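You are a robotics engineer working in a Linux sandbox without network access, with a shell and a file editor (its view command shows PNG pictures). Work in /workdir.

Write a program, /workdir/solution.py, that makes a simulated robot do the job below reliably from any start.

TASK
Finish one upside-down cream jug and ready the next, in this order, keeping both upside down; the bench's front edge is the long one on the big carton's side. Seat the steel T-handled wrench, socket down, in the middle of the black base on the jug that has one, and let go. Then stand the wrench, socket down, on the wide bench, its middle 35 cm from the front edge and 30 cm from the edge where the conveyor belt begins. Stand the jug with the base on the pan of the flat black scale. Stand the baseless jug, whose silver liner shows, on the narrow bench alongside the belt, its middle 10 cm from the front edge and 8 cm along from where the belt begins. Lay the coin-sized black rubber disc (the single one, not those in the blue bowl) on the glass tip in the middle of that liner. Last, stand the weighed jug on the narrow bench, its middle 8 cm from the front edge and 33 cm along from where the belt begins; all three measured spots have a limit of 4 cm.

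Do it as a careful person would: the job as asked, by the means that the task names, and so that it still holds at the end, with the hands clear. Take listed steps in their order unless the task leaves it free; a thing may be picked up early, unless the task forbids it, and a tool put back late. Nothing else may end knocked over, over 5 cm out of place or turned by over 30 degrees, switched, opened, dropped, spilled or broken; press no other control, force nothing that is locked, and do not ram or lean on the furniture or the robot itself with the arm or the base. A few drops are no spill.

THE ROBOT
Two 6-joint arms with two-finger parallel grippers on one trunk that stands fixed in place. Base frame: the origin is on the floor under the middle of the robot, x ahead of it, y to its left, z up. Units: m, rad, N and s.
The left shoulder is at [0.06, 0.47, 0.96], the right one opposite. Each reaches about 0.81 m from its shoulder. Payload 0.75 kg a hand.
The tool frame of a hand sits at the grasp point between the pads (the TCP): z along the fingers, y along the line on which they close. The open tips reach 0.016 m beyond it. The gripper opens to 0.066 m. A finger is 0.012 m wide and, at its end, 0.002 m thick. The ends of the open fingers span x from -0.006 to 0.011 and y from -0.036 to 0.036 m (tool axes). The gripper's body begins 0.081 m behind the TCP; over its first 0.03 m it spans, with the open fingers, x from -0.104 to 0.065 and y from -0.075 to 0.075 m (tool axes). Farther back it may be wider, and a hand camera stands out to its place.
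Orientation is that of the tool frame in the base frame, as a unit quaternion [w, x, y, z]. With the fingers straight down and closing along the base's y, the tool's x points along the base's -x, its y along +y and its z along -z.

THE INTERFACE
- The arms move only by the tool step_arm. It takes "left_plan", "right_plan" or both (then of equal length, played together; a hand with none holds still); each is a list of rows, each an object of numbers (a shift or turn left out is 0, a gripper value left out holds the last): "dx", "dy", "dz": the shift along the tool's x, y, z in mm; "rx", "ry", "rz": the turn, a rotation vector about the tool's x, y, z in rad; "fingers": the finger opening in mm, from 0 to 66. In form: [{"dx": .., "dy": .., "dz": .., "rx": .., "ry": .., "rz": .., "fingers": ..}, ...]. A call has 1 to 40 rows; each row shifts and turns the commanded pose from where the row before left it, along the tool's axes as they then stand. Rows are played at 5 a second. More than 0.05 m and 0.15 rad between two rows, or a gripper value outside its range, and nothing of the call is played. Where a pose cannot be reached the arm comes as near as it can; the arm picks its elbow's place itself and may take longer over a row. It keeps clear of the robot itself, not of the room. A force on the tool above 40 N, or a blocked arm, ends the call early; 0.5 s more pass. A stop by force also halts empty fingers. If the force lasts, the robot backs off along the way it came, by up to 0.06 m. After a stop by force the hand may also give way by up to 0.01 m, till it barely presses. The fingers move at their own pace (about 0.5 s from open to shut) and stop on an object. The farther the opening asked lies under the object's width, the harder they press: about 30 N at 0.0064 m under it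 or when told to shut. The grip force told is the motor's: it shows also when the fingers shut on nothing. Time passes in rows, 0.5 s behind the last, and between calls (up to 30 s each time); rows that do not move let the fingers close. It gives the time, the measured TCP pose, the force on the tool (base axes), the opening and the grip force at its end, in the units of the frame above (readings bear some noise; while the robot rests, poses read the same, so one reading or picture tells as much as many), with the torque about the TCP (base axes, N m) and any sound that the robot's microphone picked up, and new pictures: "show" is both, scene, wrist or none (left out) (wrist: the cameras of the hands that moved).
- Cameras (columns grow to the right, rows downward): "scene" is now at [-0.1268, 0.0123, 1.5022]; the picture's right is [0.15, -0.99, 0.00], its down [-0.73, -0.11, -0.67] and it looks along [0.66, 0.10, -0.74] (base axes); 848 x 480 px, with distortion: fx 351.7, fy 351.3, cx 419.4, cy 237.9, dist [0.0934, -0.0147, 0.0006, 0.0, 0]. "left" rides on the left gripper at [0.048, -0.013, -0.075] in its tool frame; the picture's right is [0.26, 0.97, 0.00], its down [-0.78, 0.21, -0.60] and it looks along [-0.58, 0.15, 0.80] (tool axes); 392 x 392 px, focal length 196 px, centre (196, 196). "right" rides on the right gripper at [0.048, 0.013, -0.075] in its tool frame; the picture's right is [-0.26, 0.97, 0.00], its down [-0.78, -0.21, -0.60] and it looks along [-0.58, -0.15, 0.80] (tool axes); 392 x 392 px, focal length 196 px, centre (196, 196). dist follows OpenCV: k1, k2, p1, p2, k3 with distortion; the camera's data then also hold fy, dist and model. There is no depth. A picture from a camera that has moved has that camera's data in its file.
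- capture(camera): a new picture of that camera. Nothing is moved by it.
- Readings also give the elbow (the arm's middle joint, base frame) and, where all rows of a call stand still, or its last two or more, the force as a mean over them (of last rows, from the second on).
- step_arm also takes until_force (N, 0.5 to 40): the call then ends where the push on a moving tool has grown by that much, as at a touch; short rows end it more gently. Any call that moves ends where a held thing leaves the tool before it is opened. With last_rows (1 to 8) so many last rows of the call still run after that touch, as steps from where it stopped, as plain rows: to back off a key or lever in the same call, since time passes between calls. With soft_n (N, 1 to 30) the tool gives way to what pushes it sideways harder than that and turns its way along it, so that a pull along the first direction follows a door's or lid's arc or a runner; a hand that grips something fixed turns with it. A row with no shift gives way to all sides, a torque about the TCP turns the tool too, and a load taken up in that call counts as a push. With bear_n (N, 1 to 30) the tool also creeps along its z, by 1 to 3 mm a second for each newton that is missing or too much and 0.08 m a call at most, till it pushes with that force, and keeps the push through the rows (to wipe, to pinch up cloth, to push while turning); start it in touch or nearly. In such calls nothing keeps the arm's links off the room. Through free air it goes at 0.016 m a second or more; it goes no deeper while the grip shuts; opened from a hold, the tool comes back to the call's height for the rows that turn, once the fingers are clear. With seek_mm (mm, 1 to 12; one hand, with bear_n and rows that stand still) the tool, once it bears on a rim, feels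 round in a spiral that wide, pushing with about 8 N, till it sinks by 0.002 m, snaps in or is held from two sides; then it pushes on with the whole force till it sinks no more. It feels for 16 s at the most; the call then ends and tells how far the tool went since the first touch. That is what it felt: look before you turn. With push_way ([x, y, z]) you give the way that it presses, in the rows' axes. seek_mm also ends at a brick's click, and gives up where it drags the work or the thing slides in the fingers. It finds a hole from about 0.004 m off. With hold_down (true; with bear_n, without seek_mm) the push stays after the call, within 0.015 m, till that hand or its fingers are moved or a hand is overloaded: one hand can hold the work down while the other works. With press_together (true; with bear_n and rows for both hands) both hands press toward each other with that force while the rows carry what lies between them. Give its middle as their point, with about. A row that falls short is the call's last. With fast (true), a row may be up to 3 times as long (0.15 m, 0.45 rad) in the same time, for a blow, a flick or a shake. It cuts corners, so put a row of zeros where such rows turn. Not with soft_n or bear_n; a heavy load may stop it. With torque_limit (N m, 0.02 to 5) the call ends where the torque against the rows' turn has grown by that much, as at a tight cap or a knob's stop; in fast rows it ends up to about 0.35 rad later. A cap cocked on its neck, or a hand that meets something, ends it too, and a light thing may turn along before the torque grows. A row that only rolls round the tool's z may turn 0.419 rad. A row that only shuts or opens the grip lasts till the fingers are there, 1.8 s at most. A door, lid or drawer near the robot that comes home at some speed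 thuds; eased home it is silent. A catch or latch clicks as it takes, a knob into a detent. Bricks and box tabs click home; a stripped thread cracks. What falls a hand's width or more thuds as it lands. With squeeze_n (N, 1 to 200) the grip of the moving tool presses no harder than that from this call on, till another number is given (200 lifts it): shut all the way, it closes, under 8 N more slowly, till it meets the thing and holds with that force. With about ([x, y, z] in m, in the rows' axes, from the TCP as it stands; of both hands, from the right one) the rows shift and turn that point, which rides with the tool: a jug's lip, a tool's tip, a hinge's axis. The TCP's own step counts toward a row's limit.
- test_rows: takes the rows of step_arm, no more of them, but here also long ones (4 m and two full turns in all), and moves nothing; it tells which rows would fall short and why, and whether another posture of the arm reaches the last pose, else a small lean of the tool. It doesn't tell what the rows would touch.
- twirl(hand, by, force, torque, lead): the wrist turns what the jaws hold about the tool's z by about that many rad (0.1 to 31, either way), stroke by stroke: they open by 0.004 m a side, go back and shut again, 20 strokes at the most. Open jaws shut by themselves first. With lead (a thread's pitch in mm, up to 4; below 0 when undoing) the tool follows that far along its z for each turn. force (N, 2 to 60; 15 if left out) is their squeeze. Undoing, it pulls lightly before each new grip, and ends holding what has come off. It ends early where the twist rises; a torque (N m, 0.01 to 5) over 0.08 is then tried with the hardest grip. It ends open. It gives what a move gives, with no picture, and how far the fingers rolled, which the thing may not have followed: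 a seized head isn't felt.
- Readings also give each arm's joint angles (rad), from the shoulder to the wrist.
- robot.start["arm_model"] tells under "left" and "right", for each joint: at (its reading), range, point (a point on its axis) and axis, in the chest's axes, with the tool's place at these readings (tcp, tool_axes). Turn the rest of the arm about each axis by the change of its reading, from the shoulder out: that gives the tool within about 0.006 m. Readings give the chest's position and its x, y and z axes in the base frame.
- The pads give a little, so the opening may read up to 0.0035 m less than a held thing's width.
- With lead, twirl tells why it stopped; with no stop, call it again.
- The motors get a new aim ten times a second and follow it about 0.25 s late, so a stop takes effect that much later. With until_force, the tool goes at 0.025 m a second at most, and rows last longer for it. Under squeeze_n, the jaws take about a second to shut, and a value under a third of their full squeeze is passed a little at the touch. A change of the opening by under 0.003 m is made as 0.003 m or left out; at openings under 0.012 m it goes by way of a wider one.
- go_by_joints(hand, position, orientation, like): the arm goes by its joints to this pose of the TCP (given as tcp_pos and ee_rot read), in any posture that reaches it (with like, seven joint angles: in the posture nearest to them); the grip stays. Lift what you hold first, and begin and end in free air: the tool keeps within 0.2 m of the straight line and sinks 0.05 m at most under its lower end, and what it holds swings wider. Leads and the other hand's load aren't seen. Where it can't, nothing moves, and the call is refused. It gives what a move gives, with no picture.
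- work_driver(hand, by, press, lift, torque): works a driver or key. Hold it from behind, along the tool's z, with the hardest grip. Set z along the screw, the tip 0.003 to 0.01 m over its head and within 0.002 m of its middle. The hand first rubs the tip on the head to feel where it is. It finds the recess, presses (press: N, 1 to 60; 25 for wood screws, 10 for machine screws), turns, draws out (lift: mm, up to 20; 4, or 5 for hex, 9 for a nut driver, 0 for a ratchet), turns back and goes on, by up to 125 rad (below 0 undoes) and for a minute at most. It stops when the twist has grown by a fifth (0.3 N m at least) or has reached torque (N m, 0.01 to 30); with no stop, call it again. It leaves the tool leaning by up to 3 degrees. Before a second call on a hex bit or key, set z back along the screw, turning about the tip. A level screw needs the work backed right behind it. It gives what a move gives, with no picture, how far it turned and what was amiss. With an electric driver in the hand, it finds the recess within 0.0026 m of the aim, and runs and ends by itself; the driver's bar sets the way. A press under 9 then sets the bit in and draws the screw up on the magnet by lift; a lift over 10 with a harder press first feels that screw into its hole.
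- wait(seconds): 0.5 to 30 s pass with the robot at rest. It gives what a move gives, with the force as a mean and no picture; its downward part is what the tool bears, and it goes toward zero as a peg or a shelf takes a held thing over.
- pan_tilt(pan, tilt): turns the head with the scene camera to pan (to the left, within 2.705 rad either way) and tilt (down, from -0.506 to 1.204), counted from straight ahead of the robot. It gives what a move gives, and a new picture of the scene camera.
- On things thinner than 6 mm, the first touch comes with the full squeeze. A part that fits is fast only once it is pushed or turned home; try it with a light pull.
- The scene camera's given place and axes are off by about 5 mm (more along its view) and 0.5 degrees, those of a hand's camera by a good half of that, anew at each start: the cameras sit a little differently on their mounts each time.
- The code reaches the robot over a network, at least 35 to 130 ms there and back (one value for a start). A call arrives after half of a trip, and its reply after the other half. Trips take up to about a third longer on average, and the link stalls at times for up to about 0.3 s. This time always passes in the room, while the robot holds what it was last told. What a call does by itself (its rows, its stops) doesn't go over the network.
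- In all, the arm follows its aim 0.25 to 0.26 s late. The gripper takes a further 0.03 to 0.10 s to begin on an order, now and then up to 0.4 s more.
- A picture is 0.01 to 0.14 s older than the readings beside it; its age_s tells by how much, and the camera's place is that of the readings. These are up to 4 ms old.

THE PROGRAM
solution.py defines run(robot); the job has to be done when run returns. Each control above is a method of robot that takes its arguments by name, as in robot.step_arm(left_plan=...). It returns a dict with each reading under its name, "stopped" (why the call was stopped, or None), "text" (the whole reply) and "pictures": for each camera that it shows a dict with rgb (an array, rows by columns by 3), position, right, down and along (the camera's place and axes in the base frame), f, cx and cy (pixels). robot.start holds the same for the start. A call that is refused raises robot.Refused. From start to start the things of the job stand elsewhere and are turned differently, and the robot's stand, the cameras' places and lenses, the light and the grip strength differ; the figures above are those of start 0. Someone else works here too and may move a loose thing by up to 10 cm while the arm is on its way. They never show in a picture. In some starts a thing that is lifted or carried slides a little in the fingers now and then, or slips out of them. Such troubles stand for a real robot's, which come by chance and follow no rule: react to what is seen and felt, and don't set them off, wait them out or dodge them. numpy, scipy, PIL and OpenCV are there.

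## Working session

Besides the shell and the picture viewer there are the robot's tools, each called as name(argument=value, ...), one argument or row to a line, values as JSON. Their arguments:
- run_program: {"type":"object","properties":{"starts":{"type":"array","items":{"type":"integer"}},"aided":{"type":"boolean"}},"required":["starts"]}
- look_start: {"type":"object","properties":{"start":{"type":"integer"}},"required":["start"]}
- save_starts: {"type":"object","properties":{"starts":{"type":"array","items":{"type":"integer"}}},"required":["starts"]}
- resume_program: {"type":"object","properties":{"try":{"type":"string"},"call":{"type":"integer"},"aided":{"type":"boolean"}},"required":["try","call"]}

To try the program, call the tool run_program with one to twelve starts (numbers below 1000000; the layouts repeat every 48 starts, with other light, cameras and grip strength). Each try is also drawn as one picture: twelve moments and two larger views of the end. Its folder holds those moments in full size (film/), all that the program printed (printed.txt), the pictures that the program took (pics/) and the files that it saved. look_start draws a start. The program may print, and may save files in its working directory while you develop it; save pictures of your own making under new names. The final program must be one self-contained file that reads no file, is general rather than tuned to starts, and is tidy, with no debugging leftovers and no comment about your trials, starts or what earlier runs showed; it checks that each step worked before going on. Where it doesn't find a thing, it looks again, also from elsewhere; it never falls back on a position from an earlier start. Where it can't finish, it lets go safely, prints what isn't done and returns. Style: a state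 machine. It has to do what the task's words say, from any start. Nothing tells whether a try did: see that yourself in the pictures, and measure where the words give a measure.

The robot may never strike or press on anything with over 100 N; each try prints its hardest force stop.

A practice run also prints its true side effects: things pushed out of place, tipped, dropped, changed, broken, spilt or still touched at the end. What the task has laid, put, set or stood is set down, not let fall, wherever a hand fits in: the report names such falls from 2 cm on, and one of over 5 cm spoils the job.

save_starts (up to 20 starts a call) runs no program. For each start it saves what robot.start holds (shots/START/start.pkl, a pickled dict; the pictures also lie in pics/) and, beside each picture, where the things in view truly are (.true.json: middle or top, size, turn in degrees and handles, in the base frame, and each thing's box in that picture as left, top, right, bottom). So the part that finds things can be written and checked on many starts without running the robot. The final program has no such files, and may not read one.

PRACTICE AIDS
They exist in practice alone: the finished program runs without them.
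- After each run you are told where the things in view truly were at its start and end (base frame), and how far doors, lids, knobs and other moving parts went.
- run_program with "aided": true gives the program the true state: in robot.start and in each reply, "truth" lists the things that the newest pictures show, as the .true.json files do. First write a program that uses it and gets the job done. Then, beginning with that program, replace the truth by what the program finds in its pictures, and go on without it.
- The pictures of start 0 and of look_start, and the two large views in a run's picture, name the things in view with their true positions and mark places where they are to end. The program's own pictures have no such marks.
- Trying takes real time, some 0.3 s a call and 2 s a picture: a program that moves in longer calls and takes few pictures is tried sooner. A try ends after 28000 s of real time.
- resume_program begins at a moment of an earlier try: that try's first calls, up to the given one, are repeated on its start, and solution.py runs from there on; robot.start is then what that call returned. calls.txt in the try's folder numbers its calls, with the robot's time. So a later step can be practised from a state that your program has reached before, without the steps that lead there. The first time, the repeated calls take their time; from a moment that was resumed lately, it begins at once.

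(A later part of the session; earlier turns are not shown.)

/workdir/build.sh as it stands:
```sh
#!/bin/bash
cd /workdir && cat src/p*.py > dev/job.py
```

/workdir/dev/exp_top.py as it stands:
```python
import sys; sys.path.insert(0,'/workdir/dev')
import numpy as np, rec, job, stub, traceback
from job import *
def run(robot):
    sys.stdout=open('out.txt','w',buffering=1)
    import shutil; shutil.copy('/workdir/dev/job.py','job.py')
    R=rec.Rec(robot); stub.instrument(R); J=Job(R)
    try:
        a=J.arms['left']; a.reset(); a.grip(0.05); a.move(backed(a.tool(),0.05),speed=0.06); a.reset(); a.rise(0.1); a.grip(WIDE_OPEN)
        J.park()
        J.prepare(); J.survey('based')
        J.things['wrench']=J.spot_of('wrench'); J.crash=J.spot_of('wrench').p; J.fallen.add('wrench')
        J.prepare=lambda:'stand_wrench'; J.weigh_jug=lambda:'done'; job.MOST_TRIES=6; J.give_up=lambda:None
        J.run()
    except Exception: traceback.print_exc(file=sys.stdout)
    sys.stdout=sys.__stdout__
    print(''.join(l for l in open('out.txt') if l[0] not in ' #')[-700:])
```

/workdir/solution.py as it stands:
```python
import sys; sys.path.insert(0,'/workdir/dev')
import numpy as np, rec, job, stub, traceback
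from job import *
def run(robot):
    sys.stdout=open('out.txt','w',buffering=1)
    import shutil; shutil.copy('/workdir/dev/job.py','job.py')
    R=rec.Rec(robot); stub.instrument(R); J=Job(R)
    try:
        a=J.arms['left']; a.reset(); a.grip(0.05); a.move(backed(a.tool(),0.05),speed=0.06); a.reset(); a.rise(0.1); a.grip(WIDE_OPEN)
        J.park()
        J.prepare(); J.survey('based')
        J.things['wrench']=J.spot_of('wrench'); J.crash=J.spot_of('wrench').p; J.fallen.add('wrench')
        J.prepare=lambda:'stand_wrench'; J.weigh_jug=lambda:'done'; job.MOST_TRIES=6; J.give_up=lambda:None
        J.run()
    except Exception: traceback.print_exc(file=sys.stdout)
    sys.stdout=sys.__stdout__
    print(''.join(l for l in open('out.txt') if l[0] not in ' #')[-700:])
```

```bash
cd /workdir; ./build.sh; cat src/p6*.py
```

```text
# ---------------------------------------------------------------- the job

SPOTS = {"wrench": (0.35, 0.30), "baseless": (0.10, -0.08), "based": (0.08, -0.33)}
SPOT_LIMIT, HEAD_ERROR = 0.04, 0.008
SPARE_SPOTS = grid([0.07, 0.15, 0.23], np.linspace(-0.33, 0.15, 7))
SEAT_LIMITS = {"wrench": (0.004, 0.003, 0.09), "disc": (0.003, 0.0025, 0.15)}    # aside, too high, leaning
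MOST_TRIES, MOST_NUDGES = 18, 3


class Job(Cell):
    """Each state looks whether its step is done. If so it names the next state, else it acts and looks again."""

    STEPS = {
        "prepare": "getting ready",
        "seat_wrench": "seating the wrench in the base",
        "stand_wrench": "standing the wrench on the wide bench",
        "weigh_jug": "standing the jug with the base on the scale",
        "stand_baseless": "standing the baseless jug on the narrow bench",
        "lay_disc": "laying the disc on the glass tip",
        "stand_weighed": "standing the weighed jug on the narrow bench",
        "look_over": "making sure that all still stands",
    }

    def __init__(self, robot):
        super().__init__(robot)
        self.weighed, self.nudges = False, 0
        self.slants = cycle([0.0, 0.7, -0.7])    # so that looks at the same thing differ

    def run(self):
        state, tries = "prepare", dict.fromkeys(self.STEPS, 0)
        while state in self.STEPS and tries[state] < MOST_TRIES:
            tries[state] += 1
            try:
                if any(arm.load for arm in self.arms.values()):
                    raise Trouble("a hand is not free")
                state = getattr(self, state)()
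                if not tries.get(state):
                    self.tried_holds.clear()
            except Trouble as trouble:
                print(f"Trouble while {self.STEPS[state]}: {trouble}.")
                tries[state] += 2 * isinstance(trouble, Lost)
                self.let_go()
        if state == "done":
            print("The job is done.")
        else:
            self.give_up()
            print("Not done: " + "; ".join(list(self.STEPS.values())[list(self.STEPS).index(state):]) + ".")

    # ---- the states

    def prepare(self):
        for arm in self.arms.values():
            if not arm.mount:
                arm.reset()
                self.calibrate(arm)
                self.park(but=self.arms["right"] if arm.hand == "left" else None)
        return "seat_wrench"

    def seat_wrench(self):
        if self.is_seated("wrench"):
            return "stand_wrench"
        if self.right_wrench():
            return "seat_wrench"
        self.survey("based", "wrench")
        jug, wrench = self.things["based"], self.things["wrench"]
        seats = [jug @ upright(BasedJug.SEAT * UP, np.pi / 4 + k * np.pi / 2) for k in range(4)]
        goals = [(seat, 0.3 * abs(wrap(seat.yaw() - wrench.yaw())) + self.onward_strain(seat)) for seat in seats]
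        arm, seat = self.fetch("wrench", goals, 0.03)
        self.persist(self.insert, arm, jug.inverse() @ seat)
        return "seat_wrench"

    def stand_wrench(self):
        if self.on_jug("wrench") and "wrench" not in self.riding:
            self.inspect("wrench", afresh=True)
        if self.right_wrench():
            return "stand_wrench"
        self.survey("wrench")
        if self.stands_on("wrench", self.spot_of("wrench")):
            return "weigh_jug"
        self.move_to("wrench", self.spot_of("wrench"), 0.028)
        return "stand_wrench"

    def weigh_jug(self):
        if not self.weighed:
            self.survey("based", "scale")
            self.weighed = self.stands_on("based", self.pan())
        if self.weighed:
            return "stand_baseless"
        self.move_to("based", self.pan(), 0.04, [self.spot_of("baseless").p])
        return "weigh_jug"

    def stand_baseless(self):
        self.survey("baseless")
        if self.stands_on("baseless", self.spot_of("baseless")):
            return "lay_disc"
        later = self.spot_of("based").p
        self.move_to("baseless", self.spot_of("baseless"), 0.022, [later, later + 0.07 * LEFT])
        return "stand_baseless"

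    def lay_disc(self):
        if self.is_seated("disc"):
            return "stand_weighed"
        if self.on_jug("disc") and ("disc" not in self.riding or self.is_wedged()) and self.fish_out():
            return "lay_disc"
        self.nudges += 1
        if "disc" in self.riding and self.nudges <= MOST_NUDGES and self.nudge_disc():
            return "lay_disc"
        self.nudges = 0
        self.survey("baseless", "disc")
        if self.is_flipped:
            self.turn_over()
            return "lay_disc"
        jug = self.things["baseless"]
        goals = [(upright(jug.put(BaselessJug.SEAT * UP), yaw), 0.2 * abs(yaw)) for yaw in ALL_ROUND]
        arm, seat = self.fetch("disc", goals, 0.03)
        self.lay(arm, jug.inverse() @ seat)
        return "lay_disc"

    def stand_weighed(self):
        self.survey("based")
        if self.stands_on("based", self.spot_of("based")):
            return "look_over"
        self.move_to("based", self.spot_of("based"), 0.02)
        return "stand_weighed"

    def look_over(self):
        self.survey(*SPOTS)
        for name, state in zip(SPOTS, ("stand_wrench", "stand_baseless", "stand_weighed")):
            if not self.stands_on(name, self.spot_of(name), slack=HEAD_ERROR):
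                return state
        return "done"

    # ---- where things belong

    def spot_of(self, name):
        return self.bench @ upright((*SPOTS[name], 0.0))

    def middle_of(self, name, place):
        """The point of a thing that belongs over the place: on the pan, that is the jug's axis."""
        return SHAPES[name].middle if place.p[2] < BENCH_HEIGHT + 0.005 else np.zeros(3)

    def stands_on(self, name, place, slack=0.0):
        miss = self.things[name].put(self.middle_of(name, place)) - place.p
        limit = SPOT_LIMIT - HEAD_ERROR - length(SHAPES[name].middle) + slack
        return name not in self.fallen and length(miss[:2]) < limit and abs(miss[2]) < 0.05

    def goals(self, name, start, place, later=()):
        """The poses that put a thing on a place, with their costs in turning, crowding and blocking later places."""
        shape, goals = SHAPES[name], []
        is_jug = isinstance(shape, Jug)
        for by in np.linspace(-1.8, 1.8, 19) if is_jug else ALL_ROUND:
            goal = upright(place.p, start.yaw() + by) @ upright(-self.middle_of(name, place))
            way = [upright(start.p + (goal.p - start.p) * s, start.yaw() + by * s) for s in (0.25, 0.5, 0.75)] * is_jug
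            room = min(self.clearance(pose.put(shape.skin()) + 0.045 * UP, name) for pose in [*way, goal])
            blocking = sum(max(0.13 - length((goal.put(0.13 * AHEAD) - point)[:2]), 0) for point in later)
            if room > 0.002:
                goals.append((goal, (0.6 if is_jug else 0.1) * abs(by) + 150 * max(0.025 - room, 0) + 20 * blocking))
        return goals

    def spare_goals(self, name, start):
        """The poses on free bench at which a thing may be left for a while, with their costs."""
        goals = []
        for inward, along in SPARE_SPOTS:
            place = self.bench @ upright((inward, along, 0.0))
            room = self.clearance(place.p + np.outer([0.2], UP), name)
            free = self.clearance(place.put(SHAPES[name].skin()) + 0.005 * UP, name) > 0.012
            if free and ("scale" in self.things or inward < 0.1) and length(place.p - start.p) > 0.05:
                goals += [(goal, cost + 60 * max(0.12 - room, 0) + 4 * abs(along))
                          for goal, cost in self.goals(name, start, place)]
        return goals

    def onward_strain(self, seat):
        """How hard it would be for the left hand to take the wrench from this seat."""
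        return min(6.0, *(self.arms["left"].strain(seat @ hold.tool) + hold.cost for hold in HOLDS["wrench"]))

    # ---- moving them

    def fetch(self, name, goals, height, holds=None):
        """Takes and lifts a thing so that it can go to one of the goals; gives the arm and that goal."""
        choice = self.choose(name, goals, holds)
        chosen = choice or self.choose(name, self.spare_goals(name, self.things[name]))
        if not chosen:
            self.false_leads += [(name, self.things[name])] * 2 * (name == "disc")
            raise Trouble(f"no hand can take the {name} where it has to go")
        arm, hold, goal = chosen
        self.take(arm, name, hold)
        self.lift(arm, height)
        if not choice:
            self.carry(arm, goal)
            raise Trouble(f"the {name} had to be set down elsewhere for a better hold")
        return arm, goal

    def move_to(self, name, place, height, later=()):
        self.fallen.discard(name)
        goals = self.goals(name, self.things[name], place, later)
        arm, goal = self.fetch(name, goals, height)
        self.persist(self.carry, arm, [*self.easiest(arm, goals), goal][0])

    def easiest(self, arm, goals):
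        """The goals at which this hand can best leave its load, as that now sits in the fingers."""
        name, now = arm.load.name, arm.joints()
        costs = [(cost + self.placing_cost(arm, self.holding(arm, goal.shifted(arm.offset)), name, now), goal)
                 for goal, cost in goals]
        return leading([(-cost, goal) for cost, goal in costs if cost < np.inf], 3)

    def persist(self, action, arm, target):
        """Tries an action with a load again while that is still held, after a new look at the things."""
        for _ in range(2):
            try:
                return action(arm, target)
            except Trouble as trouble:
                if not arm.holds():
                    raise
                print(f"Trouble with the {arm.load.name}: {trouble}.")
                self.lift_clear(arm)
                if action != self.carry:
                    self.survey(JUG_OF[arm.load.name])
        return action(arm, target)

    def compare(self, arm, seat, extent=0.004):
        """Measures the load and its jug in one picture; gives the seat's pose, and the load's in the seat's frame."""
        view = arm.look()
        self.check_load(arm, view)
        if arm.load.is_askew:
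            raise Trouble(f"the {arm.load.name} sits askew in the fingers")
        seat = self.measure(arm, JUG_OF[arm.load.name], extent, view) @ seat
        return seat, seat.inverse() @ arm.tool() @ arm.load.pose

    def steer(self, arm, seat, height, speed=0.04):
        """Moves the load to a height over its seat, which is given in the jug's frame."""
        jug = self.things[JUG_OF[arm.load.name]].shifted(arm.offset)
        arm.move(self.holding(arm, jug @ seat @ upright(height * UP)), speed=speed)

    def hover(self, arm, seat, lip):
        """Steers the load by the camera till it hangs true over its seat's lip; gives the way on to the seat."""
        self.steer(arm, seat, lip + 0.007)
        for _ in range(10):
            place, miss = self.compare(arm, seat)
            way = place.R @ -miss.p
            if length(way[:2]) > 0.005 or not 0.002 < miss.p[2] - lip < 0.014 or length(turn_of(miss.R)) > 0.035:
                self.steer(arm, seat, lip + 0.007)
            elif length(way[:2]) > 0.001:
                arm.inch(way * [1, 1, 0])
            else:
                return way
        raise Trouble(f"the {arm.load.name} does not come to rest over its seat")

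    def offer(self, arm, seat, lip):
        """Lowers the load into its seat till it is held up; gives the height that it then has over the seat."""
        way = self.hover(arm, seat, lip)
        bottom = arm.tool().p[2] + way[2]
        arm.inch(way + 0.002 * UP, lip - 0.001)
        return arm.tool().p[2] - bottom

    def insert(self, arm, seat):
        """Steers the held wrench into the base, each attempt a little beside the last, and lets it go."""
        over = self.holding(arm, self.things["based"].shifted(arm.offset) @ seat @ upright(0.045 * UP))
        self.travel(arm, over.shifted(over.R @ [-0.012, 0.05 * SIDE[arm.hand], 0.0]), then=over)
        self.compare(arm, seat, 0.04)
        self.steer(arm, seat, 0.03, speed=0.06)
        self.compare(arm, seat, 0.012)
        for attempt in range(5):
            self.offer(arm, seat @ upright(0.0007 * np.sqrt(attempt) * heading(2.4 * attempt)), BasedJug.LIP)
            miss = self.compare(arm, seat)[1]
            if miss.p[2] + Wrench.OUTER * length(miss.tilt()) < BasedJug.LIP - 0.003:
                arm.touch_down(0.004, 0.012)
                return self.release(arm)
            arm.rise(0.01)
        raise Trouble("the wrench does not go into the base")

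    def lay(self, arm, seat):
        """Steers the held disc onto the glass tip, which looks a little nearer than it is, and lets it go."""
        jug = self.things["baseless"].shifted(arm.offset)
        tool = self.holding(arm, jug @ seat)
        seat = seat.shifted(-0.0006 * unit(jug.R.T @ tool.R[:, 0] * [1, 1, 0]))
        self.travel(arm, tool.shifted(0.06 * UP), then=tool)
        self.compare(arm, seat, 0.04)
        self.steer(arm, seat, 0.04, speed=0.06)
        self.compare(arm, seat, 0.012)
        self.steer(arm, seat, 0.025)
        for _ in range(3):
            if self.offer(arm, seat, BaselessJug.LIP) < BaselessJug.LIP + 0.001:
                return self.release(arm)
        raise Trouble("the disc does not come down on the tip")

    def is_toppled(self, arm):
        """Looks whether the wrench lies on its side near where it has slipped, and then measures it from nearer."""
        near, yaw = upright(self.crash), bearing(self.crash - arm.shoulder) + 0.4 * next(self.slants)
        self.park(but=arm)
        self.travel(arm, self.vantage(arm, fingers_down(near.p, yaw, 0.25), near.p, 0.42))
        view = self.unblocked(arm.look(), "wrench", near)
        lying, standing = (find(view, SHAPES[name], near, (0.12, 0.12, 0), SLIP_SPREAD, np.pi, 5)
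                           for name in ("toppled", "wrench"))
        if not lying or (standing and standing.merit() > lying.merit()):
            return False
        self.things.pop("wrench", None)
        middle = self.note_toppled(arm, lying).put(ToppledWrench.LYING.put(0.04 * UP))
        self.travel(arm, self.vantage(arm, fingers_down(middle, yaw, 0.25), middle, 0.26))
        self.measure(arm, "toppled", 0.04)
        return True

    def tipping(self, arm, pose):
        """The cost, hold and goal of the best way to tip the toppled wrench over the edge of its mouth."""
        tipped = Pose(np.zeros(3), turn(1.3 * unit(np.cross(pose.R[2], LEFT))))
        steps, best = [pose.shifted(arm.offset) @ step for step in tipped.steps()], (np.inf, None)
        for hold in HOLDS["toppled"]:
            tools, q, cost = [step @ hold.tool for step in steps], None, 0.0
            is_apt = hold.tool.R[1, 2] > 0 and tools[0].R[:, 0] @ unit(pose.p - arm.shoulder) < -0.5
            for tool in tools if is_apt else ():
                cost, q = max(cost, arm.strain(tool, q)), arm.solve(tool, q)
                if cost >= best[0]:
                    break
            if is_apt and cost < best[0]:
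                cost += 2 * sum(self.crowding(arm, tool, "toppled") for tool in tools[::6])
                cost += sum(hold is tried for *_, tried in self.tried_holds)
                best = (cost, hold) if cost < best[0] else best
        return *best, pose @ tipped

    def righting(self, pose):
        """The arm, hold and goal for tipping it, or else for dragging it to where that is easier; or None."""
        arm, skin, goals = self.nearer(pose.p), SHAPES["toppled"].skin() + 0.005 * UP, []
        cost, hold, tipped = self.tipping(arm, pose)
        for by, *shift in grid(np.linspace(-1.6, 1.6, 13), *[np.linspace(-0.08, 0.08, 5)] * 2, [0.0]) if cost > 5 else ():
            goal = upright(pose.p + shift, pose.yaw() + by)
            askew = abs(wrap(goal.yaw() - bearing(goal.p - arm.shoulder), np.pi))
            if askew < 0.6 and self.bench.local(goal.p)[0] > min(self.bench.local(pose.p)[0], 0.28) - 0.001:
                way = np.vstack([(pose @ step).put(skin) for step in (pose.inverse() @ goal).steps()[2:]])
                then = min(self.tipping(arm, goal)[0], 8 + 30 * abs(length(goal.p - arm.shoulder) - 0.6) + 3 * askew)
                goals += [(goal, then + 0.5 * abs(by))] * bool(then < cost - 3 and self.clearance(way, "toppled") > 0.002)
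        return goals and self.choose("toppled", goals) or (hold and (arm, hold, tipped))

    def right_wrench(self):
        """Turns the wrench toward standing, without lifting it, if it has toppled; tells whether it had."""
        if self.crash is None or "wrench" in self.riding:
            return False
        try:
            if not self.is_toppled(self.nearer(self.crash)):
                return False
            pose = self.things["toppled"]
            choice = self.righting(pose)
            if not choice:
                raise Trouble("no hand can turn the toppled wrench")
            arm, hold, goal = choice
            seen = self.approach(arm, "toppled", hold).shifted(0.005 * UP)
            if not hold.widths[0] <= arm.grip(0.0, hold.force) <= hold.widths[1]:
                raise Trouble("the fingers did not shut on the toppled wrench as they should")
            arm.move(*[seen @ step @ hold.tool for step in (pose.inverse() @ goal).steps()[1:]], speed=0.06)
            self.things["toppled"] = goal
            self.withdraw(arm, hold.opening + hold.parting)
            return True
        except Trouble:
            if "toppled" in self.things:
                raise
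            return False
        finally:
            if "toppled" in self.things:
                pose = self.things.pop("toppled")
                self.crash = np.r_[(pose @ ToppledWrench.LYING).put(0.04 * UP)[:2], BENCH_HEIGHT]
                self.things["wrench"] = upright(self.crash, pose.yaw())

    def fish_out(self):
        """Looks for the disc beside the liner, and takes it from there to free bench; tells whether it was there."""
        self.riding.pop("disc", None)
        sightings = []
        for _ in range(3):
            with suppress(Trouble):
                arm = self.peer_into("baseless", 0.022, 0.185)
                view = arm.look()
                jug = self.measure(arm, "baseless", 0.04, view)
                seen = find_wedged(view, upright(jug.put(BaselessJug.SEAT * UP)))
                sightings += [(seen.count, jug.local(seen.pose.p))] if seen else []
            if any(count > 30 for count, _ in sightings):
                break
        for lying in leading(sightings, 1):
            radius = min(length(lying[:2]) + 0.001, 0.056)
            floor = BaselessJug.SEAT + BaselessJug.dome(np.hypot(radius - 0.005, Disc.RADIUS))
            lying = upright(radius * heading(bearing(lying)) + floor * UP, bearing(lying))
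            self.riding["disc"], self.things["disc"] = lying, self.things["baseless"] @ lying
            self.carry(*self.fetch("disc", self.spare_goals("disc", self.things["disc"]), 0.05, list(gap_holds(lying))))
        return bool(sightings)

    def turn_over(self):
        """Turns the disc on edge and drags it over free bench, so that it keels over with its knob up."""
        if not self.on_jug("disc"):
            self.things["disc"] = upright((*self.things["disc"].p[:2], BENCH_HEIGHT + Disc.HEIGHT))
        arm, _ = self.fetch("disc", [(self.things["disc"], 0.0)], 0.04, list(steep_holds()))
        now, options = arm.joints(), []
        for place, yaw in product(SPARE_SPOTS, ALL_ROUND):
            middle, way = self.bench.put(np.r_[place, 0.017]), 0.035 * heading(yaw)
            line = middle + np.outer([-1, 0, 1], way - 0.007 * UP)
            if self.gaps(line)[:-1].min() > 0.04:
                R = fingers_down(middle, yaw, -0.7).R @ arm.load.pose.R
                tools = [self.holding(arm, Pose(p + arm.offset, R)) for p in line[::2]]
                cost = sum(self.placing_cost(arm, tool, "disc", now) for tool in tools)
                options += [(-cost - 5 * length(tools[0].p - arm.tool().p), (tools[0], way))] * bool(cost < np.inf)
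        if not options:
            raise Trouble("there is no room to turn the disc over")
        tool, way = leading(options, 1)[0]
        self.travel(arm, tool.shifted(0.02 * UP), then=tool)
        arm.move(tool, speed=0.04)
        self.is_flipped = False
        arm.touch_down(0.005, 0.0, way / 3)
        self.release(arm)

    def nudge_disc(self):
        """Pushes a disc that leans on the glass tip home, by shutting the fingers part way along its slope."""
        lying = self.riding["disc"]
        aside, downhill = length(lying.p[:2]), unit(lying.R[:, 2] * [1, 1, 0])
        if self.is_flipped or aside > Disc.RADIUS or length(lying.tilt()) < 0.2:
            return False
        self.riding["disc"] = upright(BaselessJug.SEAT * UP - 0.002 * (downhill + UP), bearing(downhill))
        self.things["disc"] = self.things["baseless"] @ self.riding["disc"]
        holds = [hold._replace(opening=min(hold.opening + 2 * aside, WIDE_OPEN))
                 for hold in HOLDS["disc"] if abs(hold.tool.R[0, 1]) > 0.99]
        choice = self.choose("disc", [(self.things["disc"], 0.0)], holds)
        if choice:
            arm, hold, _ = choice
            self.approach(arm, "disc", hold)
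            arm.grip(0.028, hold.force)
            self.withdraw(arm, hold.opening)
        return bool(choice)

    def peer_into(self, name, short, distance):
        """Brings the nearer hand's camera over a jug, aimed a little short of its seat; gives that arm."""
        point = self.things[name].put(SHAPES[name].SEAT * UP)
        arm = self.nearer(point)
        yaw = bearing(point - arm.shoulder) + next(self.slants)
        aim = point - short * heading(yaw) + arm.offset
        self.travel(arm, self.vantage(arm, fingers_down(point, yaw, 0.2), aim, distance))
        return arm

    def inspect(self, name, afresh):
        """Looks how a thing lies on its jug, from where the hand is or afresh; gives its pose in the seat's frame."""
        under, height = JUG_OF[name], SHAPES[JUG_OF[name]].SEAT * UP
        self.riding.pop(name, None)
        if afresh:
            self.survey(under)
            arm = self.peer_into(under, 0.0, 0.18 if name == "disc" else 0.21)
        else:
            arm = min(self.arms.values(), key=lambda arm: length(arm.tool().p - self.things[under].put(height)))
        with suppress(Trouble):
            view = arm.look()
            jug = self.measure(arm, under, 0.04 if afresh else 0.012, view)
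            seat = upright(jug.put(height), self.things[name].yaw())
            seen = find_resting(view, SHAPES[name], seat)
            if seen.share > 0.6 and seen.count > 35:
                self.riding[name], self.things[name] = jug.inverse() @ seen.pose, seen.pose.shifted(-arm.offset)
                return seat.inverse() @ seen.pose
        return None

    def is_seated(self, name):
        """Whether a thing lies in its seat; where the first look leaves doubt, a second one decides."""
        for afresh in (False, True):
            miss = self.on_jug(name) and self.inspect(name, afresh)
            if miss:
                worst = np.max(np.array([length(miss.p[:2]), miss.p[2], length(miss.tilt())]) / SEAT_LIMITS[name])
                if worst < 1:
                    self.riding[name] = upright(self.riding[name].p - miss.p[2] * UP, self.riding[name].yaw())
                if not 1 <= worst < 2:
                    return worst < 1
        return False

    def let_go(self):
        """Sets down what a hand still holds on free bench, and frees the hands."""
        self.riding.clear()
        for arm in self.arms.values():
            if arm.holds() and self.is_stranded(arm):
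                with suppress(Trouble):
                    self.set_down(arm, 0.08)
            if arm.holds():
                self.lift_clear(arm)
            for goal in self.refuges(arm) if arm.holds() else ():
                if arm.holds():
                    with suppress(Trouble):
                        self.carry(arm, goal)
            with suppress(Trouble):
                if arm.load and not arm.holds():
                    name = arm.load.name
                    self.fallen.add(name)
                    self.unload(arm)
                    self.crash = np.r_[self.things[name].p[:2], BENCH_HEIGHT] if name == "wrench" else None
                if not arm.load and arm.tool().p[2] < HIGH:
                    arm.grip(np.clip(arm.width(), 0.04, WIDE_OPEN))
                    arm.move(backed(arm.tool(), 0.05), speed=0.06)
                    arm.reset()

    def is_stranded(self, arm):
        """Whether the load hangs low over free bench, too far out to be carried off."""
        pose = (arm.tool() @ arm.load.pose).shifted(-arm.offset)
        below = upright((*pose.p[:2], BENCH_HEIGHT), pose.yaw())
        return (arm.is_overdrawn(arm.joints()) and pose.p[2] < BENCH_HEIGHT + 0.08
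                and self.clearance(below.put(arm.load.shape.skin())) > 0.005)

    def refuges(self, arm):
        """The best poses at which this hand can leave its load."""
        name, origin = arm.load.name, arm.load.origin.shifted(-arm.offset)
        now = (arm.tool() @ arm.load.pose).shifted(-arm.offset)
        goals = self.spare_goals(name, now)
        if name == "wrench":
            goals += self.goals(name, now, self.spot_of(name))
        if origin.p[2] < BENCH_HEIGHT + 0.05:
            goals.append((upright(origin.p, origin.yaw()), -5.0))
        return self.easiest(arm, goals)

    def give_up(self):
        """Lowers what could not be put aside where it is, and takes the hands away."""
        for arm in self.arms.values():
            if arm.holds():
                with suppress(Trouble):
                    self.set_down(arm, 0.4)
        with suppress(Trouble):
            self.park()


def run(robot):
    Job(robot).run()
```

```bash
cd /workdir; cp dev/exp_top.py solution.py
```

```text
(no output)
```

resume_program(
  try="060_start201",
  call=75,
  aided=true,
)

```text
start 201: the program ran to its end; ended at 318 s after 85 calls; force stops 0; side effects: none; picture: runs/063_start201/film.png
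truly, at the start (base frame, m): socket wrench middle [0.388, -0.288, 0.756], turned -136.0 degrees; jug base middle [0.378, -0.122, 0.96], turned 78.0 degrees; based vacuum jug middle [0.383, -0.098, 0.841], turned 78.0 degrees; baseless vacuum jug middle [0.499, 0.135, 0.841], turned -14.0 degrees; rubber tip guard middle [0.38, -0.21, 0.724], turned -90.0 degrees; glass tip of the liner top [0.475, 0.141, 0.943], turned -134.0 degrees; jug base middle [0.459, -0.45, 0.896], turned -52.0 degrees; jug base middle [0.461, -0.45, 0.878], turned 80.0 degrees; jug lid middle [0.379, -0.119, 0.729], turned to 0.0 degrees (shut 0.0, open 70.0); jug base middle [0.461, -0.45, 0.86], turned -171.0 degrees; jug base middle [0.46, -0.45, 0.842], turned 35.0 degrees; jug base middle [0.461, -0.45, 0.824], turned 156.0 degrees; jug base middle [0.46, -0.45, 0.806], turned 62.0 degrees
truly, at the end (base frame, m): socket wrench middle [0.652, 0.35, 0.756], turned 158.0 degrees; jug base middle [0.378, -0.122, 0.96], turned 78.0 degrees; end bench top [0.73, 0.8, 0.72], turned -90.0 degrees; based vacuum jug middle [0.383, -0.098, 0.841], turned 78.0 degrees; kitchen scale pan top [0.55, -0.182, 0.738], turned 0.0 degrees; baseless vacuum jug middle [0.499, 0.135, 0.841], turned -14.0 degrees; rubber tip guard middle [0.38, -0.21, 0.724], turned -90.0 degrees; glass tip of the liner top [0.475, 0.141, 0.943], turned -134.0 degrees; jug base middle [0.459, -0.45, 0.896], turned -52.0 degrees; jug base middle [0.461, -0.45, 0.878], turned 80.0 degrees; jug base middle [0.461, -0.45, 0.86], turned -171.0 degrees; jug base middle [0.46, -0.45, 0.842], turned 35.0 degrees; jug base middle [0.461, -0.45, 0.824], turned 156.0 degrees; jug base middle [0.376, -0.571, 0.77], turned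 108.0 degrees; jug base middle [0.46, -0.45, 0.806], turned 62.0 degrees; jug base middle [0.46, -0.45, 0.788], turned -36.0 degrees
truly, parts that move: jug lid turns from 0 (shut) to 70 (open) degrees: 0 at the start, 0 to 0 on the way, 0 at the end; mains switch turns from 0 (shut) to 90 (open) degrees: 90 at the start, 90 to 90 on the way, 90 at the end; start button slides from 0 (shut) to 4 (open) mm: -0 at the start, -0 to -0 on the way, -0 at the end
The job is done.
```

```bash
cd /workdir; grep -v ' S \|by_joints\|fingers' runs/063_start201/out.txt | cut -c1-200 | head -120
```

```text
  #1-2 grip 50.0 cpu 0.0
  #5-6 grip 65.9 cpu 0.0
#9 prepare t=161.6 socket w [669. 333. 755.] y152 t90 z0.694; based va [383. -98. 841.] y78 t0 z0.72; baseless [499. 135. 841.] y-14 t0 z0.72; rubber t [ 380. -210.  724.] y-90 t0 z0.72
  #10-13 calibrate [ 48.7 -12.2 -73.2] cpu 0.2
  #15-18 calibrate [ 46.7  15.8 -75.7] cpu 0.2
#20 stand_wrench t=180.1 socket w [669. 333. 755.] y152 t90 z0.694; based va [383. -98. 841.] y78 t0 z0.72; baseless [499. 135. 841.] y-14 t0 z0.72; rubber t [ 380. -210.  724.] y-90 t0 z0.72
  #22 find H ToppledWrench 0.87/135 [687.8 382.1 725.7] yaw -29.2 tilt [ 1.6 -7. ] d [32.4 27.4  5.4]
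  #22 find H Wrench NONE near [651.2 353.7 720. ] 
  #24 find H ToppledWrench 0.80/118 [687.3 369.9 723.3] yaw -30.8 tilt [ 1.  -7.2] d [ -0.7 -11.8  -2.4]
  #24-24 choose left z [0.18, 0.1, -0.98] p [600.8 340.3 748.8] q [ 16.6  51.4  70.  -11.1  51.1  -7.3] dyaw 15 q [10.7 41.5 86.9 -7.3 51.3 -0.3] cpu 0.1
  #24-24 righting z [ 1.8  1.  -9.8] -> [  0.3   1.  -10. ] goal [607.3 449.9 720. ] -16 socket w [669. 333. 755.] y152 t90 z0.694 cpu 3.4
  #26 find H ToppledWrench 0.82/83 [693.1 366.7 725.4] yaw -31.1 tilt [ -0.5 -12.6] d [ 2.5 -2.3  1.5]
  #28 find H ToppledWrench 0.82/146 [690.6 362.7 726.2] yaw -29.0 tilt [ 5.7 -5.3] d [ 1.9 -7.8  1.3]
  #32-33 grip 10.4 cpu 0.0
  #35-36 grip 55.8 cpu 0.0
#38 stand_wrench t=224.4 socket w [599. 407. 755.] y169 t90 z0.72; based va [383. -98. 841.] y78 t0 z0.72; baseless [499. 135. 841.] y-14 t0 z0.72; rubber t [ 380. -210.  724.] y-90 t0 z0.72
  #40 find H ToppledWrench 0.83/128 [610.4 463.9 727.6] yaw -13.0 tilt [ 7.7 -3. ] d [11.9 47.8  7.3]
  #40 find H Wrench NONE near [596.6 411.4 720. ] 
  #42 find H ToppledWrench 0.83/105 [604.1 453.6 724.3] yaw -13.0 tilt [6.2 2.7] d [-2.8 -9.4 -3.2]
  #42-42 righting z [ 4.4  4.3 -7.9] -> [ 1.8 -6.8 -7.1] goal [604.1 453.6 720. ] -17 socket w [599. 407. 755.] y169 t90 z0.72 cpu 0.1
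  #44 find H ToppledWrench 0.83/93 [605.6 445.  731.8] yaw -11.8 tilt [ 9.3 11.4] d [  6.8 -10.4   6.6]
  #46 find H ToppledWrench 0.79/143 [614.2 438.8 732. ] yaw -12.2 tilt [6.2 2.3] d [ 3.1 -4.4  1.2]
  #50-51 grip 10.4 cpu 0.0
  #53-54 grip 56.2 cpu 0.0
#56 stand_wrench t=261.3 socket w [598. 468. 756.] y156 t0 z0.72; based va [383. -98. 841.] y78 t0 z0.72; baseless [499. 135. 841.] y-14 t0 z0.72; rubber t [ 380. -210.  724.] y-90 t0 z0.72
  #58 find H ToppledWrench NONE near [610.7 470.8 720. ] 
  #58 find H Wrench 0.86/156 [591.6 488.5 714.3] yaw -25.1 tilt [4.5 1.3] d [-17.8  13.1  -5.9]
  #60-60 choose left z [0.43, -0.21, -0.88] p [594.3 468.1 782.9] q [ -5.   37.4  95.4  33.8  25.8 -58.2] dyaw 15 q [11.3 46.8 76.3 -0.9 28.3  1.7] cpu 0.1
  #62 find H Wrench 0.80/169 [590.1 473.  714.5] yaw -27.6 tilt [3.8 1.2] d [  0.9  -0.8 -17.6]
  #64 find H Wrench 0.77/273 [595.9 459.5 719. ] yaw -27.7 tilt [ 0.1 -0.2] d [ 1.1 -0.   0.8]
  #68-69 grip 7.2 cpu 0.0
  #60-69 take w 7.2 off [  5.1 -10.5  -1. ] skew [ 2.5 -2.7 -1.4] held-nominal [0.  0.2 0.9] cpu 0.3
  #71 held H Wrench 0.73/148 [596.5 459.  749.8] yaw -27.5 tilt [-0.3 -1.1] d [-0.4  0.3  0.6]
  #70-71 check_load w 7.2 socket w [598. 466. 787.] y156 t1 z0.749 cpu 2.3
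  #73 held H Wrench 0.70/141 [652.7 342.9 756.8] yaw -26.3 tilt [-0.3  0.2] d [-0.3 -0.1 -0.8]
  #72-73 check_load w 7.2 socket w [654. 348. 794.] y157 t2 z0.754 cpu 2.2
  #75 held H Wrench 0.66/131 [654.  342.8 738.5] yaw -25.4 tilt [0.1 0.1] d [-0.1 -0.1 -0.2]
  #74-75 check_load w 7.2 socket w [655. 348. 775.] y158 t2 z0.736 cpu 2.4
  #76-79 touch_down True lag [ -7.9   0.9 -10.8] F [-14.6, 2.3, 4.5] cpu 0.0
  #80-81 grip 30.2 cpu 0.0
#83 stand_wrench t=312.5 socket w [652. 350. 756.] y158 t0 z0.72; based va [383. -98. 841.] y78 t0 z0.72; baseless [499. 135. 841.] y-14 t0 z0.72; rubber t [ 380. -210.  724.] y-90 t0 z0.72
The job is done.
```

View /workdir/runs/063_start201/film.png

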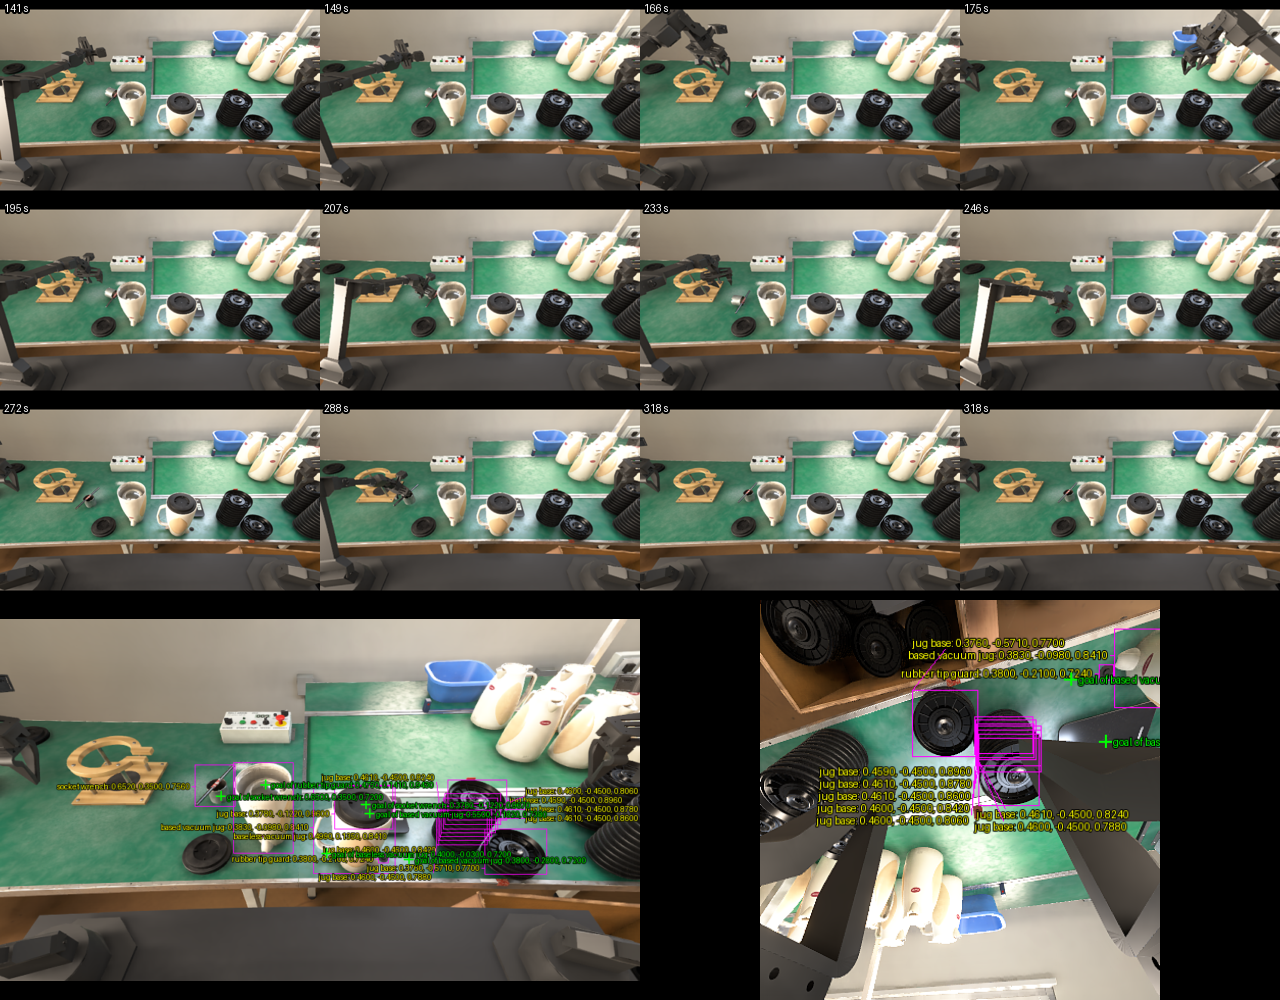

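```bash
cd /workdir; awk 'length>120 {print FILENAME": "FNR": "$0}' src/*.py; diff -u src_run060/p5_cell.py src/p5_cell.py; diff -u src_run060/p4_holds.py src/p4_holds.py; diff -u src_run060/p1_shapes.py src/p1_shapes.py;  diff -u src_run060/p0_head.py src/p0_head.py; diff -u src_run060/p2_vision.py src/p2_vision.py; diff -u src_run060/p3_arm.py src/p3_arm.py
```

```text
src/p6_job.py: 325:         for by, *shift in grid(np.linspace(-1.6, 1.6, 13), *[np.linspace(-0.08, 0.08, 5)] * 2, [0.0]) if cost > 5 else ():
src/p6_job.py: 331:                 goals += [(goal, then + 0.5 * abs(by))] * bool(then < cost - 3 and self.clearance(way, "toppled") > 0.002)
--- src_run060/p5_cell.py	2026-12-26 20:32:32.259405004 +0000
+++ src/p5_cell.py	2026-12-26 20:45:32.099214392 +0000
@@ -3,7 +3,7 @@
 # ---------------------------------------------------------------- looking and handling
 
 SHAPES = {"based": BasedJug(), "baseless": BaselessJug(), "stack": Stack(), "wrench": Wrench(), "disc": Disc(),
-          "scale": Scale()}
+          "scale": Scale(), "toppled": ToppledWrench()}
 JUG_OF = {"wrench": "based", "disc": "baseless"}
 BENCH_HEIGHT = 0.72
 GAZES = [(0.0, 0.8), (0.25, 0.7), (-0.25, 0.9)]
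@@ -14,6 +14,7 @@
              (0.4, 0.35, 1.16, 0.5, 0.2), (0.38, 0.5, 1.2, -0.4, 0.9), (0.42, 0.25, 1.16, -1.0, 0.4)]
 HEAD_SPREAD = [0.02, 0.02, 0.015, 0.005, 0.005, 0.1]
 HAND_SPREAD = [0.02, 0.02, 0.015, 0.04, 0.04, 0.06]
+SLIP_SPREAD = [0.02, 0.02, 0.015, 0.15, 0.15, 0.06]
 CLOSE_SPREAD = [0.006, 0.006, 0.004, 0.012, 0.012, 0.01]
 
 
@@ -31,11 +32,15 @@
         self.false_leads = []      # names and poses of things that a hand did not find there
         self.tried_holds = []
         self.fallen = set()        # things that have slipped from a hand and not been set down since
+        self.crash = None          # the place over which the wrench has slipped, till it is taken again
         self.is_flipped = False    # whether the disc lies on its knob
 
     def holder(self, name):
         return next((arm for arm in self.arms.values() if arm.load and arm.load.name == name), None)
 
+    def nearer(self, point):
+        return min(self.arms.values(), key=lambda arm: length(arm.shoulder - point))
+
     def on_jug(self, name):
         return name in self.things and self.things[name].p[2] > BENCH_HEIGHT + 0.1
 
@@ -90,7 +95,8 @@
             places.append((self.things["based"].shifted(BasedJug.SEAT * UP), (0.02, 0.02), np.pi))
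         if name == "based" and "scale" in self.things:
             places.append((self.pan(), (0.04, 0.04), np.pi))
-        places.append((self.bench @ upright((0.24, 0.0, 0.0)), (0.24, 0.48 if name == "disc" else 0.56), np.pi))
+        along, half = {"disc": (0.0, 0.48), "wrench": (0.05, 0.51)}.get(name, (0.0, 0.56))    # off the spare bases
+        places.append((self.bench @ upright((0.24, along, 0.0)), (0.24, half), np.pi))
         for place in places:
             pose = self.spot_in(view, name, *place)
             if pose:
@@ -170,6 +176,9 @@
         view = self.unblocked(view or arm.look(), name, self.things[name].shifted(arm.offset), arm.offset)
         if arm.load:
             view = view.without((arm.load.shape, arm.tool() @ arm.load.pose))
+        if name == "toppled":
+            near, extents = self.things[name].shifted(arm.offset), (extent, extent, extent / 2)
+            return self.note_toppled(arm, find(view, SHAPES[name], near, extents, SLIP_SPREAD, 0.08, 2, 0.09))
         if name not in self.riding:
             shape = FlippedDisc() if name == "disc" and self.is_flipped else SHAPES[name]
             return self.locate(arm, name, shape, extent, view)
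@@ -178,6 +187,14 @@
         self.things[name] = pose.shifted(-arm.offset)
         return pose
 
+    def note_toppled(self, arm, seen):
+        """Keeps the toppled wrench where this hand finds it, for the head does not; gives that pose."""
+        if not seen:
+            raise Trouble("the toppled wrench is not where it was")
+        arm.offset = (seen.pose.p[2] - BENCH_HEIGHT) * UP
+        self.things["toppled"] = seen.pose.shifted(-arm.offset)
+        return seen.pose
+
     def locate(self, arm, name, shape, extent, view, swing=0.12):
         """Finds an upright thing in a hand's picture and corrects that arm's offset.
 
@@ -337,7 +354,7 @@
         if name == "wrench" and self.on_jug(name):
             carried = arm.tool(arm.folded(q)) @ hold.tool.inverse()
             cost += 60 * max(length((carried.p - arm.shoulder)[:2]) - 0.62, 0)
-        elif name != "disc":
+        elif name not in ("disc", "toppled"):
             beyond = arm.wrist_reach(q) - LIFTING_REACH
             cost += 100 * max(beyond + 0.03, 0) + 500 * max(beyond, 0)
         return cost
@@ -394,6 +411,7 @@
         self.things.pop(name)
         self.riding.pop(name, None)
         self.fallen.discard(name)
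+        self.crash = None
 
     def straddle_disc(self, arm, hold):
         """Stands the open fingers' tips beside the disc, on what it lies on; gives the disc's pose."""
--- src_run060/p4_holds.py	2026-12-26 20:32:32.258965574 +0000
+++ src/p4_holds.py	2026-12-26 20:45:32.099631382 +0000
@@ -49,6 +49,15 @@
             yield Hold(tool, 0.04, (0.002, 0.0085), 2 + 2 * abs(slant) + 25 * (1.35 - lean), play=0.2, parting=0.018)
 
 
+def toppled_holds():
+    """On the rod beside the socket, leaning across the rod and along it."""
+    for end, across, along, way in grid([1, -1], np.linspace(-0.9, 0.9, 10), np.linspace(-0.6, 0.6, 7), [1, -1]):
+        z = turn(across * AHEAD) @ turn(along * LEFT) @ -UP
+        y, rod = way * unit(np.cross(AHEAD, z)), np.array([0.056 * end, -Wrench.ROD_HEIGHT, Wrench.OUTER])
+        tool = Pose(rod - 0.005 * z, np.column_stack([np.cross(y, z), y, z]))
+        yield Hold(tool, 0.032, (0.002, 0.012), 1.5 * abs(along) + abs(across), parting=0.024)
+
+
 def rim_holds(radius, depth, azimuths, opening, widths):
     """Across a ring or a wall, the fingers leaning along it."""
     for azimuth, side, lean in grid(azimuths, [1, -1], [0.0, 0.15, 0.3, 0.45, 0.6]):
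@@ -80,6 +89,7 @@
 
 HOLDS = {
     "wrench": list(wrench_holds()),
+    "toppled": list(toppled_holds()),
     "based": list(rim_holds(0.048, BasedJug.SEAT + 0.003, [np.pi / 4 + k * np.pi / 2 + d for k in range(4)
                                                              for d in (-0.3, 0.0, 0.3)], 0.044, (0.017, 0.027))),
     "baseless": list(rim_holds(0.074, Jug.top - 0.03, np.arange(1, 16) * np.pi / 8, 0.036, (0.0012, 0.008))),
--- src_run060/p1_shapes.py	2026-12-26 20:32:32.259949204 +0000
+++ src/p1_shapes.py	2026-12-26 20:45:32.098447732 +0000
@@ -14,6 +14,11 @@
                       for part in (points, tangents, outward, contrast)])
 
 
+def placed(rows, pose):
+    points, tangents, outward, contrast = np.hsplit(rows, 4)
+    return rows_of(pose.put(points), tangents @ pose.R.T, outward @ pose.R.T, contrast)
+
+
 def circle(radius, z, count, contrast):
     out = heading(np.linspace(0, 2 * np.pi, count, endpoint=False))
     return rows_of(radius * out + z * UP, np.cross(UP, out), out, contrast)
@@ -285,21 +290,48 @@
         return np.vstack([self.rod(11)] + [circle(self.OUTER, z, 12, ANY)[:, :3] for z in (0.0, self.top)])
 
 
+class ToppledWrench(Shape):
+    """On its side, with its rod along x and the socket's mouth over the origin. It may have rolled a little."""
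+
+    top = Wrench.OUTER
+    least_share, least_count = 0.55, 50
+    LYING = Pose(Wrench.OUTER * UP, turn(np.pi / 2 * AHEAD))
+
+    def __init__(self):
+        self.wrench = Wrench()
+
+    def turning_outline(self, eye):
+        eye, z = self.LYING.local(eye), np.linspace(0.004, 0.056, 14)
+        ends = [circle(Wrench.OUTER, height, 36, ANY) for height in (0.0, Wrench.RIM_HEIGHT)]
+        sides = flanks(z, np.full(len(z), Wrench.OUTER), eye, ANY)
+        return placed(np.vstack([*ends, sides, self.wrench.turning_outline(eye)]), self.LYING)
+
+    def gap(self, points):
+        return self.wrench.gap(self.LYING.local(points))
+
+    def skin(self):
+        return self.LYING.put(self.wrench.skin())
+
+    def has_colour(self, view, pose):
+        """Its back is steel, neither black nor green, with the green bench round it."""
+        own = view.colour(pose.put(grid([-0.01, 0.0, 0.01], [-0.045, -0.03, -0.015], [2 * self.top])))
+        around = view.colour(pose.put(circle(0.09, 0.0, 24, ANY)[:, :3] - 0.03 * LEFT))
+        return own[1] - own[0] < around[1] - around[0] - 0.15 and own[0] > around[0]
+
+
 class WrenchedJug(BasedJug):
     """With the wrench on it, at a pose in the jug's frame."""
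 
     def __init__(self, pose):
         self.wrench, self.pose = Wrench(), pose
 
-    def on_top(self, rows):
-        points, tangents, outward, contrast = np.hsplit(rows, 4)
-        return rows_of(self.pose.put(points), tangents @ self.pose.R.T, outward @ self.pose.R.T, contrast)
-
     def round_outline(self, eye):
-        return np.vstack([super().round_outline(eye), self.on_top(self.wrench.round_outline(self.pose.local(eye)))])
+        on_top = placed(self.wrench.round_outline(self.pose.local(eye)), self.pose)
+        return np.vstack([super().round_outline(eye), on_top])
 
     def turning_outline(self, eye):
-        return np.vstack([super().turning_outline(eye), self.on_top(self.wrench.turning_outline(self.pose.local(eye)))])
+        on_top = placed(self.wrench.turning_outline(self.pose.local(eye)), self.pose)
+        return np.vstack([super().turning_outline(eye), on_top])
 
     def gap(self, points):
         return np.minimum(super().gap(points), self.wrench.gap(self.pose.local(points)))
--- src_run060/p0_head.py	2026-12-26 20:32:32.256488264 +0000
+++ src/p0_head.py	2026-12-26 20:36:35.886247343 +0000
@@ -89,6 +89,10 @@
         R = turn(by)
         return Pose(about + R @ (self.p - about), R @ self.R)
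 
+    def steps(self):
+        """Even steps toward this pose from its frame's origin."""
+        return [Pose(s * self.p, turn(s * turn_of(self.R))) for s in np.linspace(0, 1, 7)]
+
     def yaw(self):
         return bearing(self.R[:, 0])
 
```

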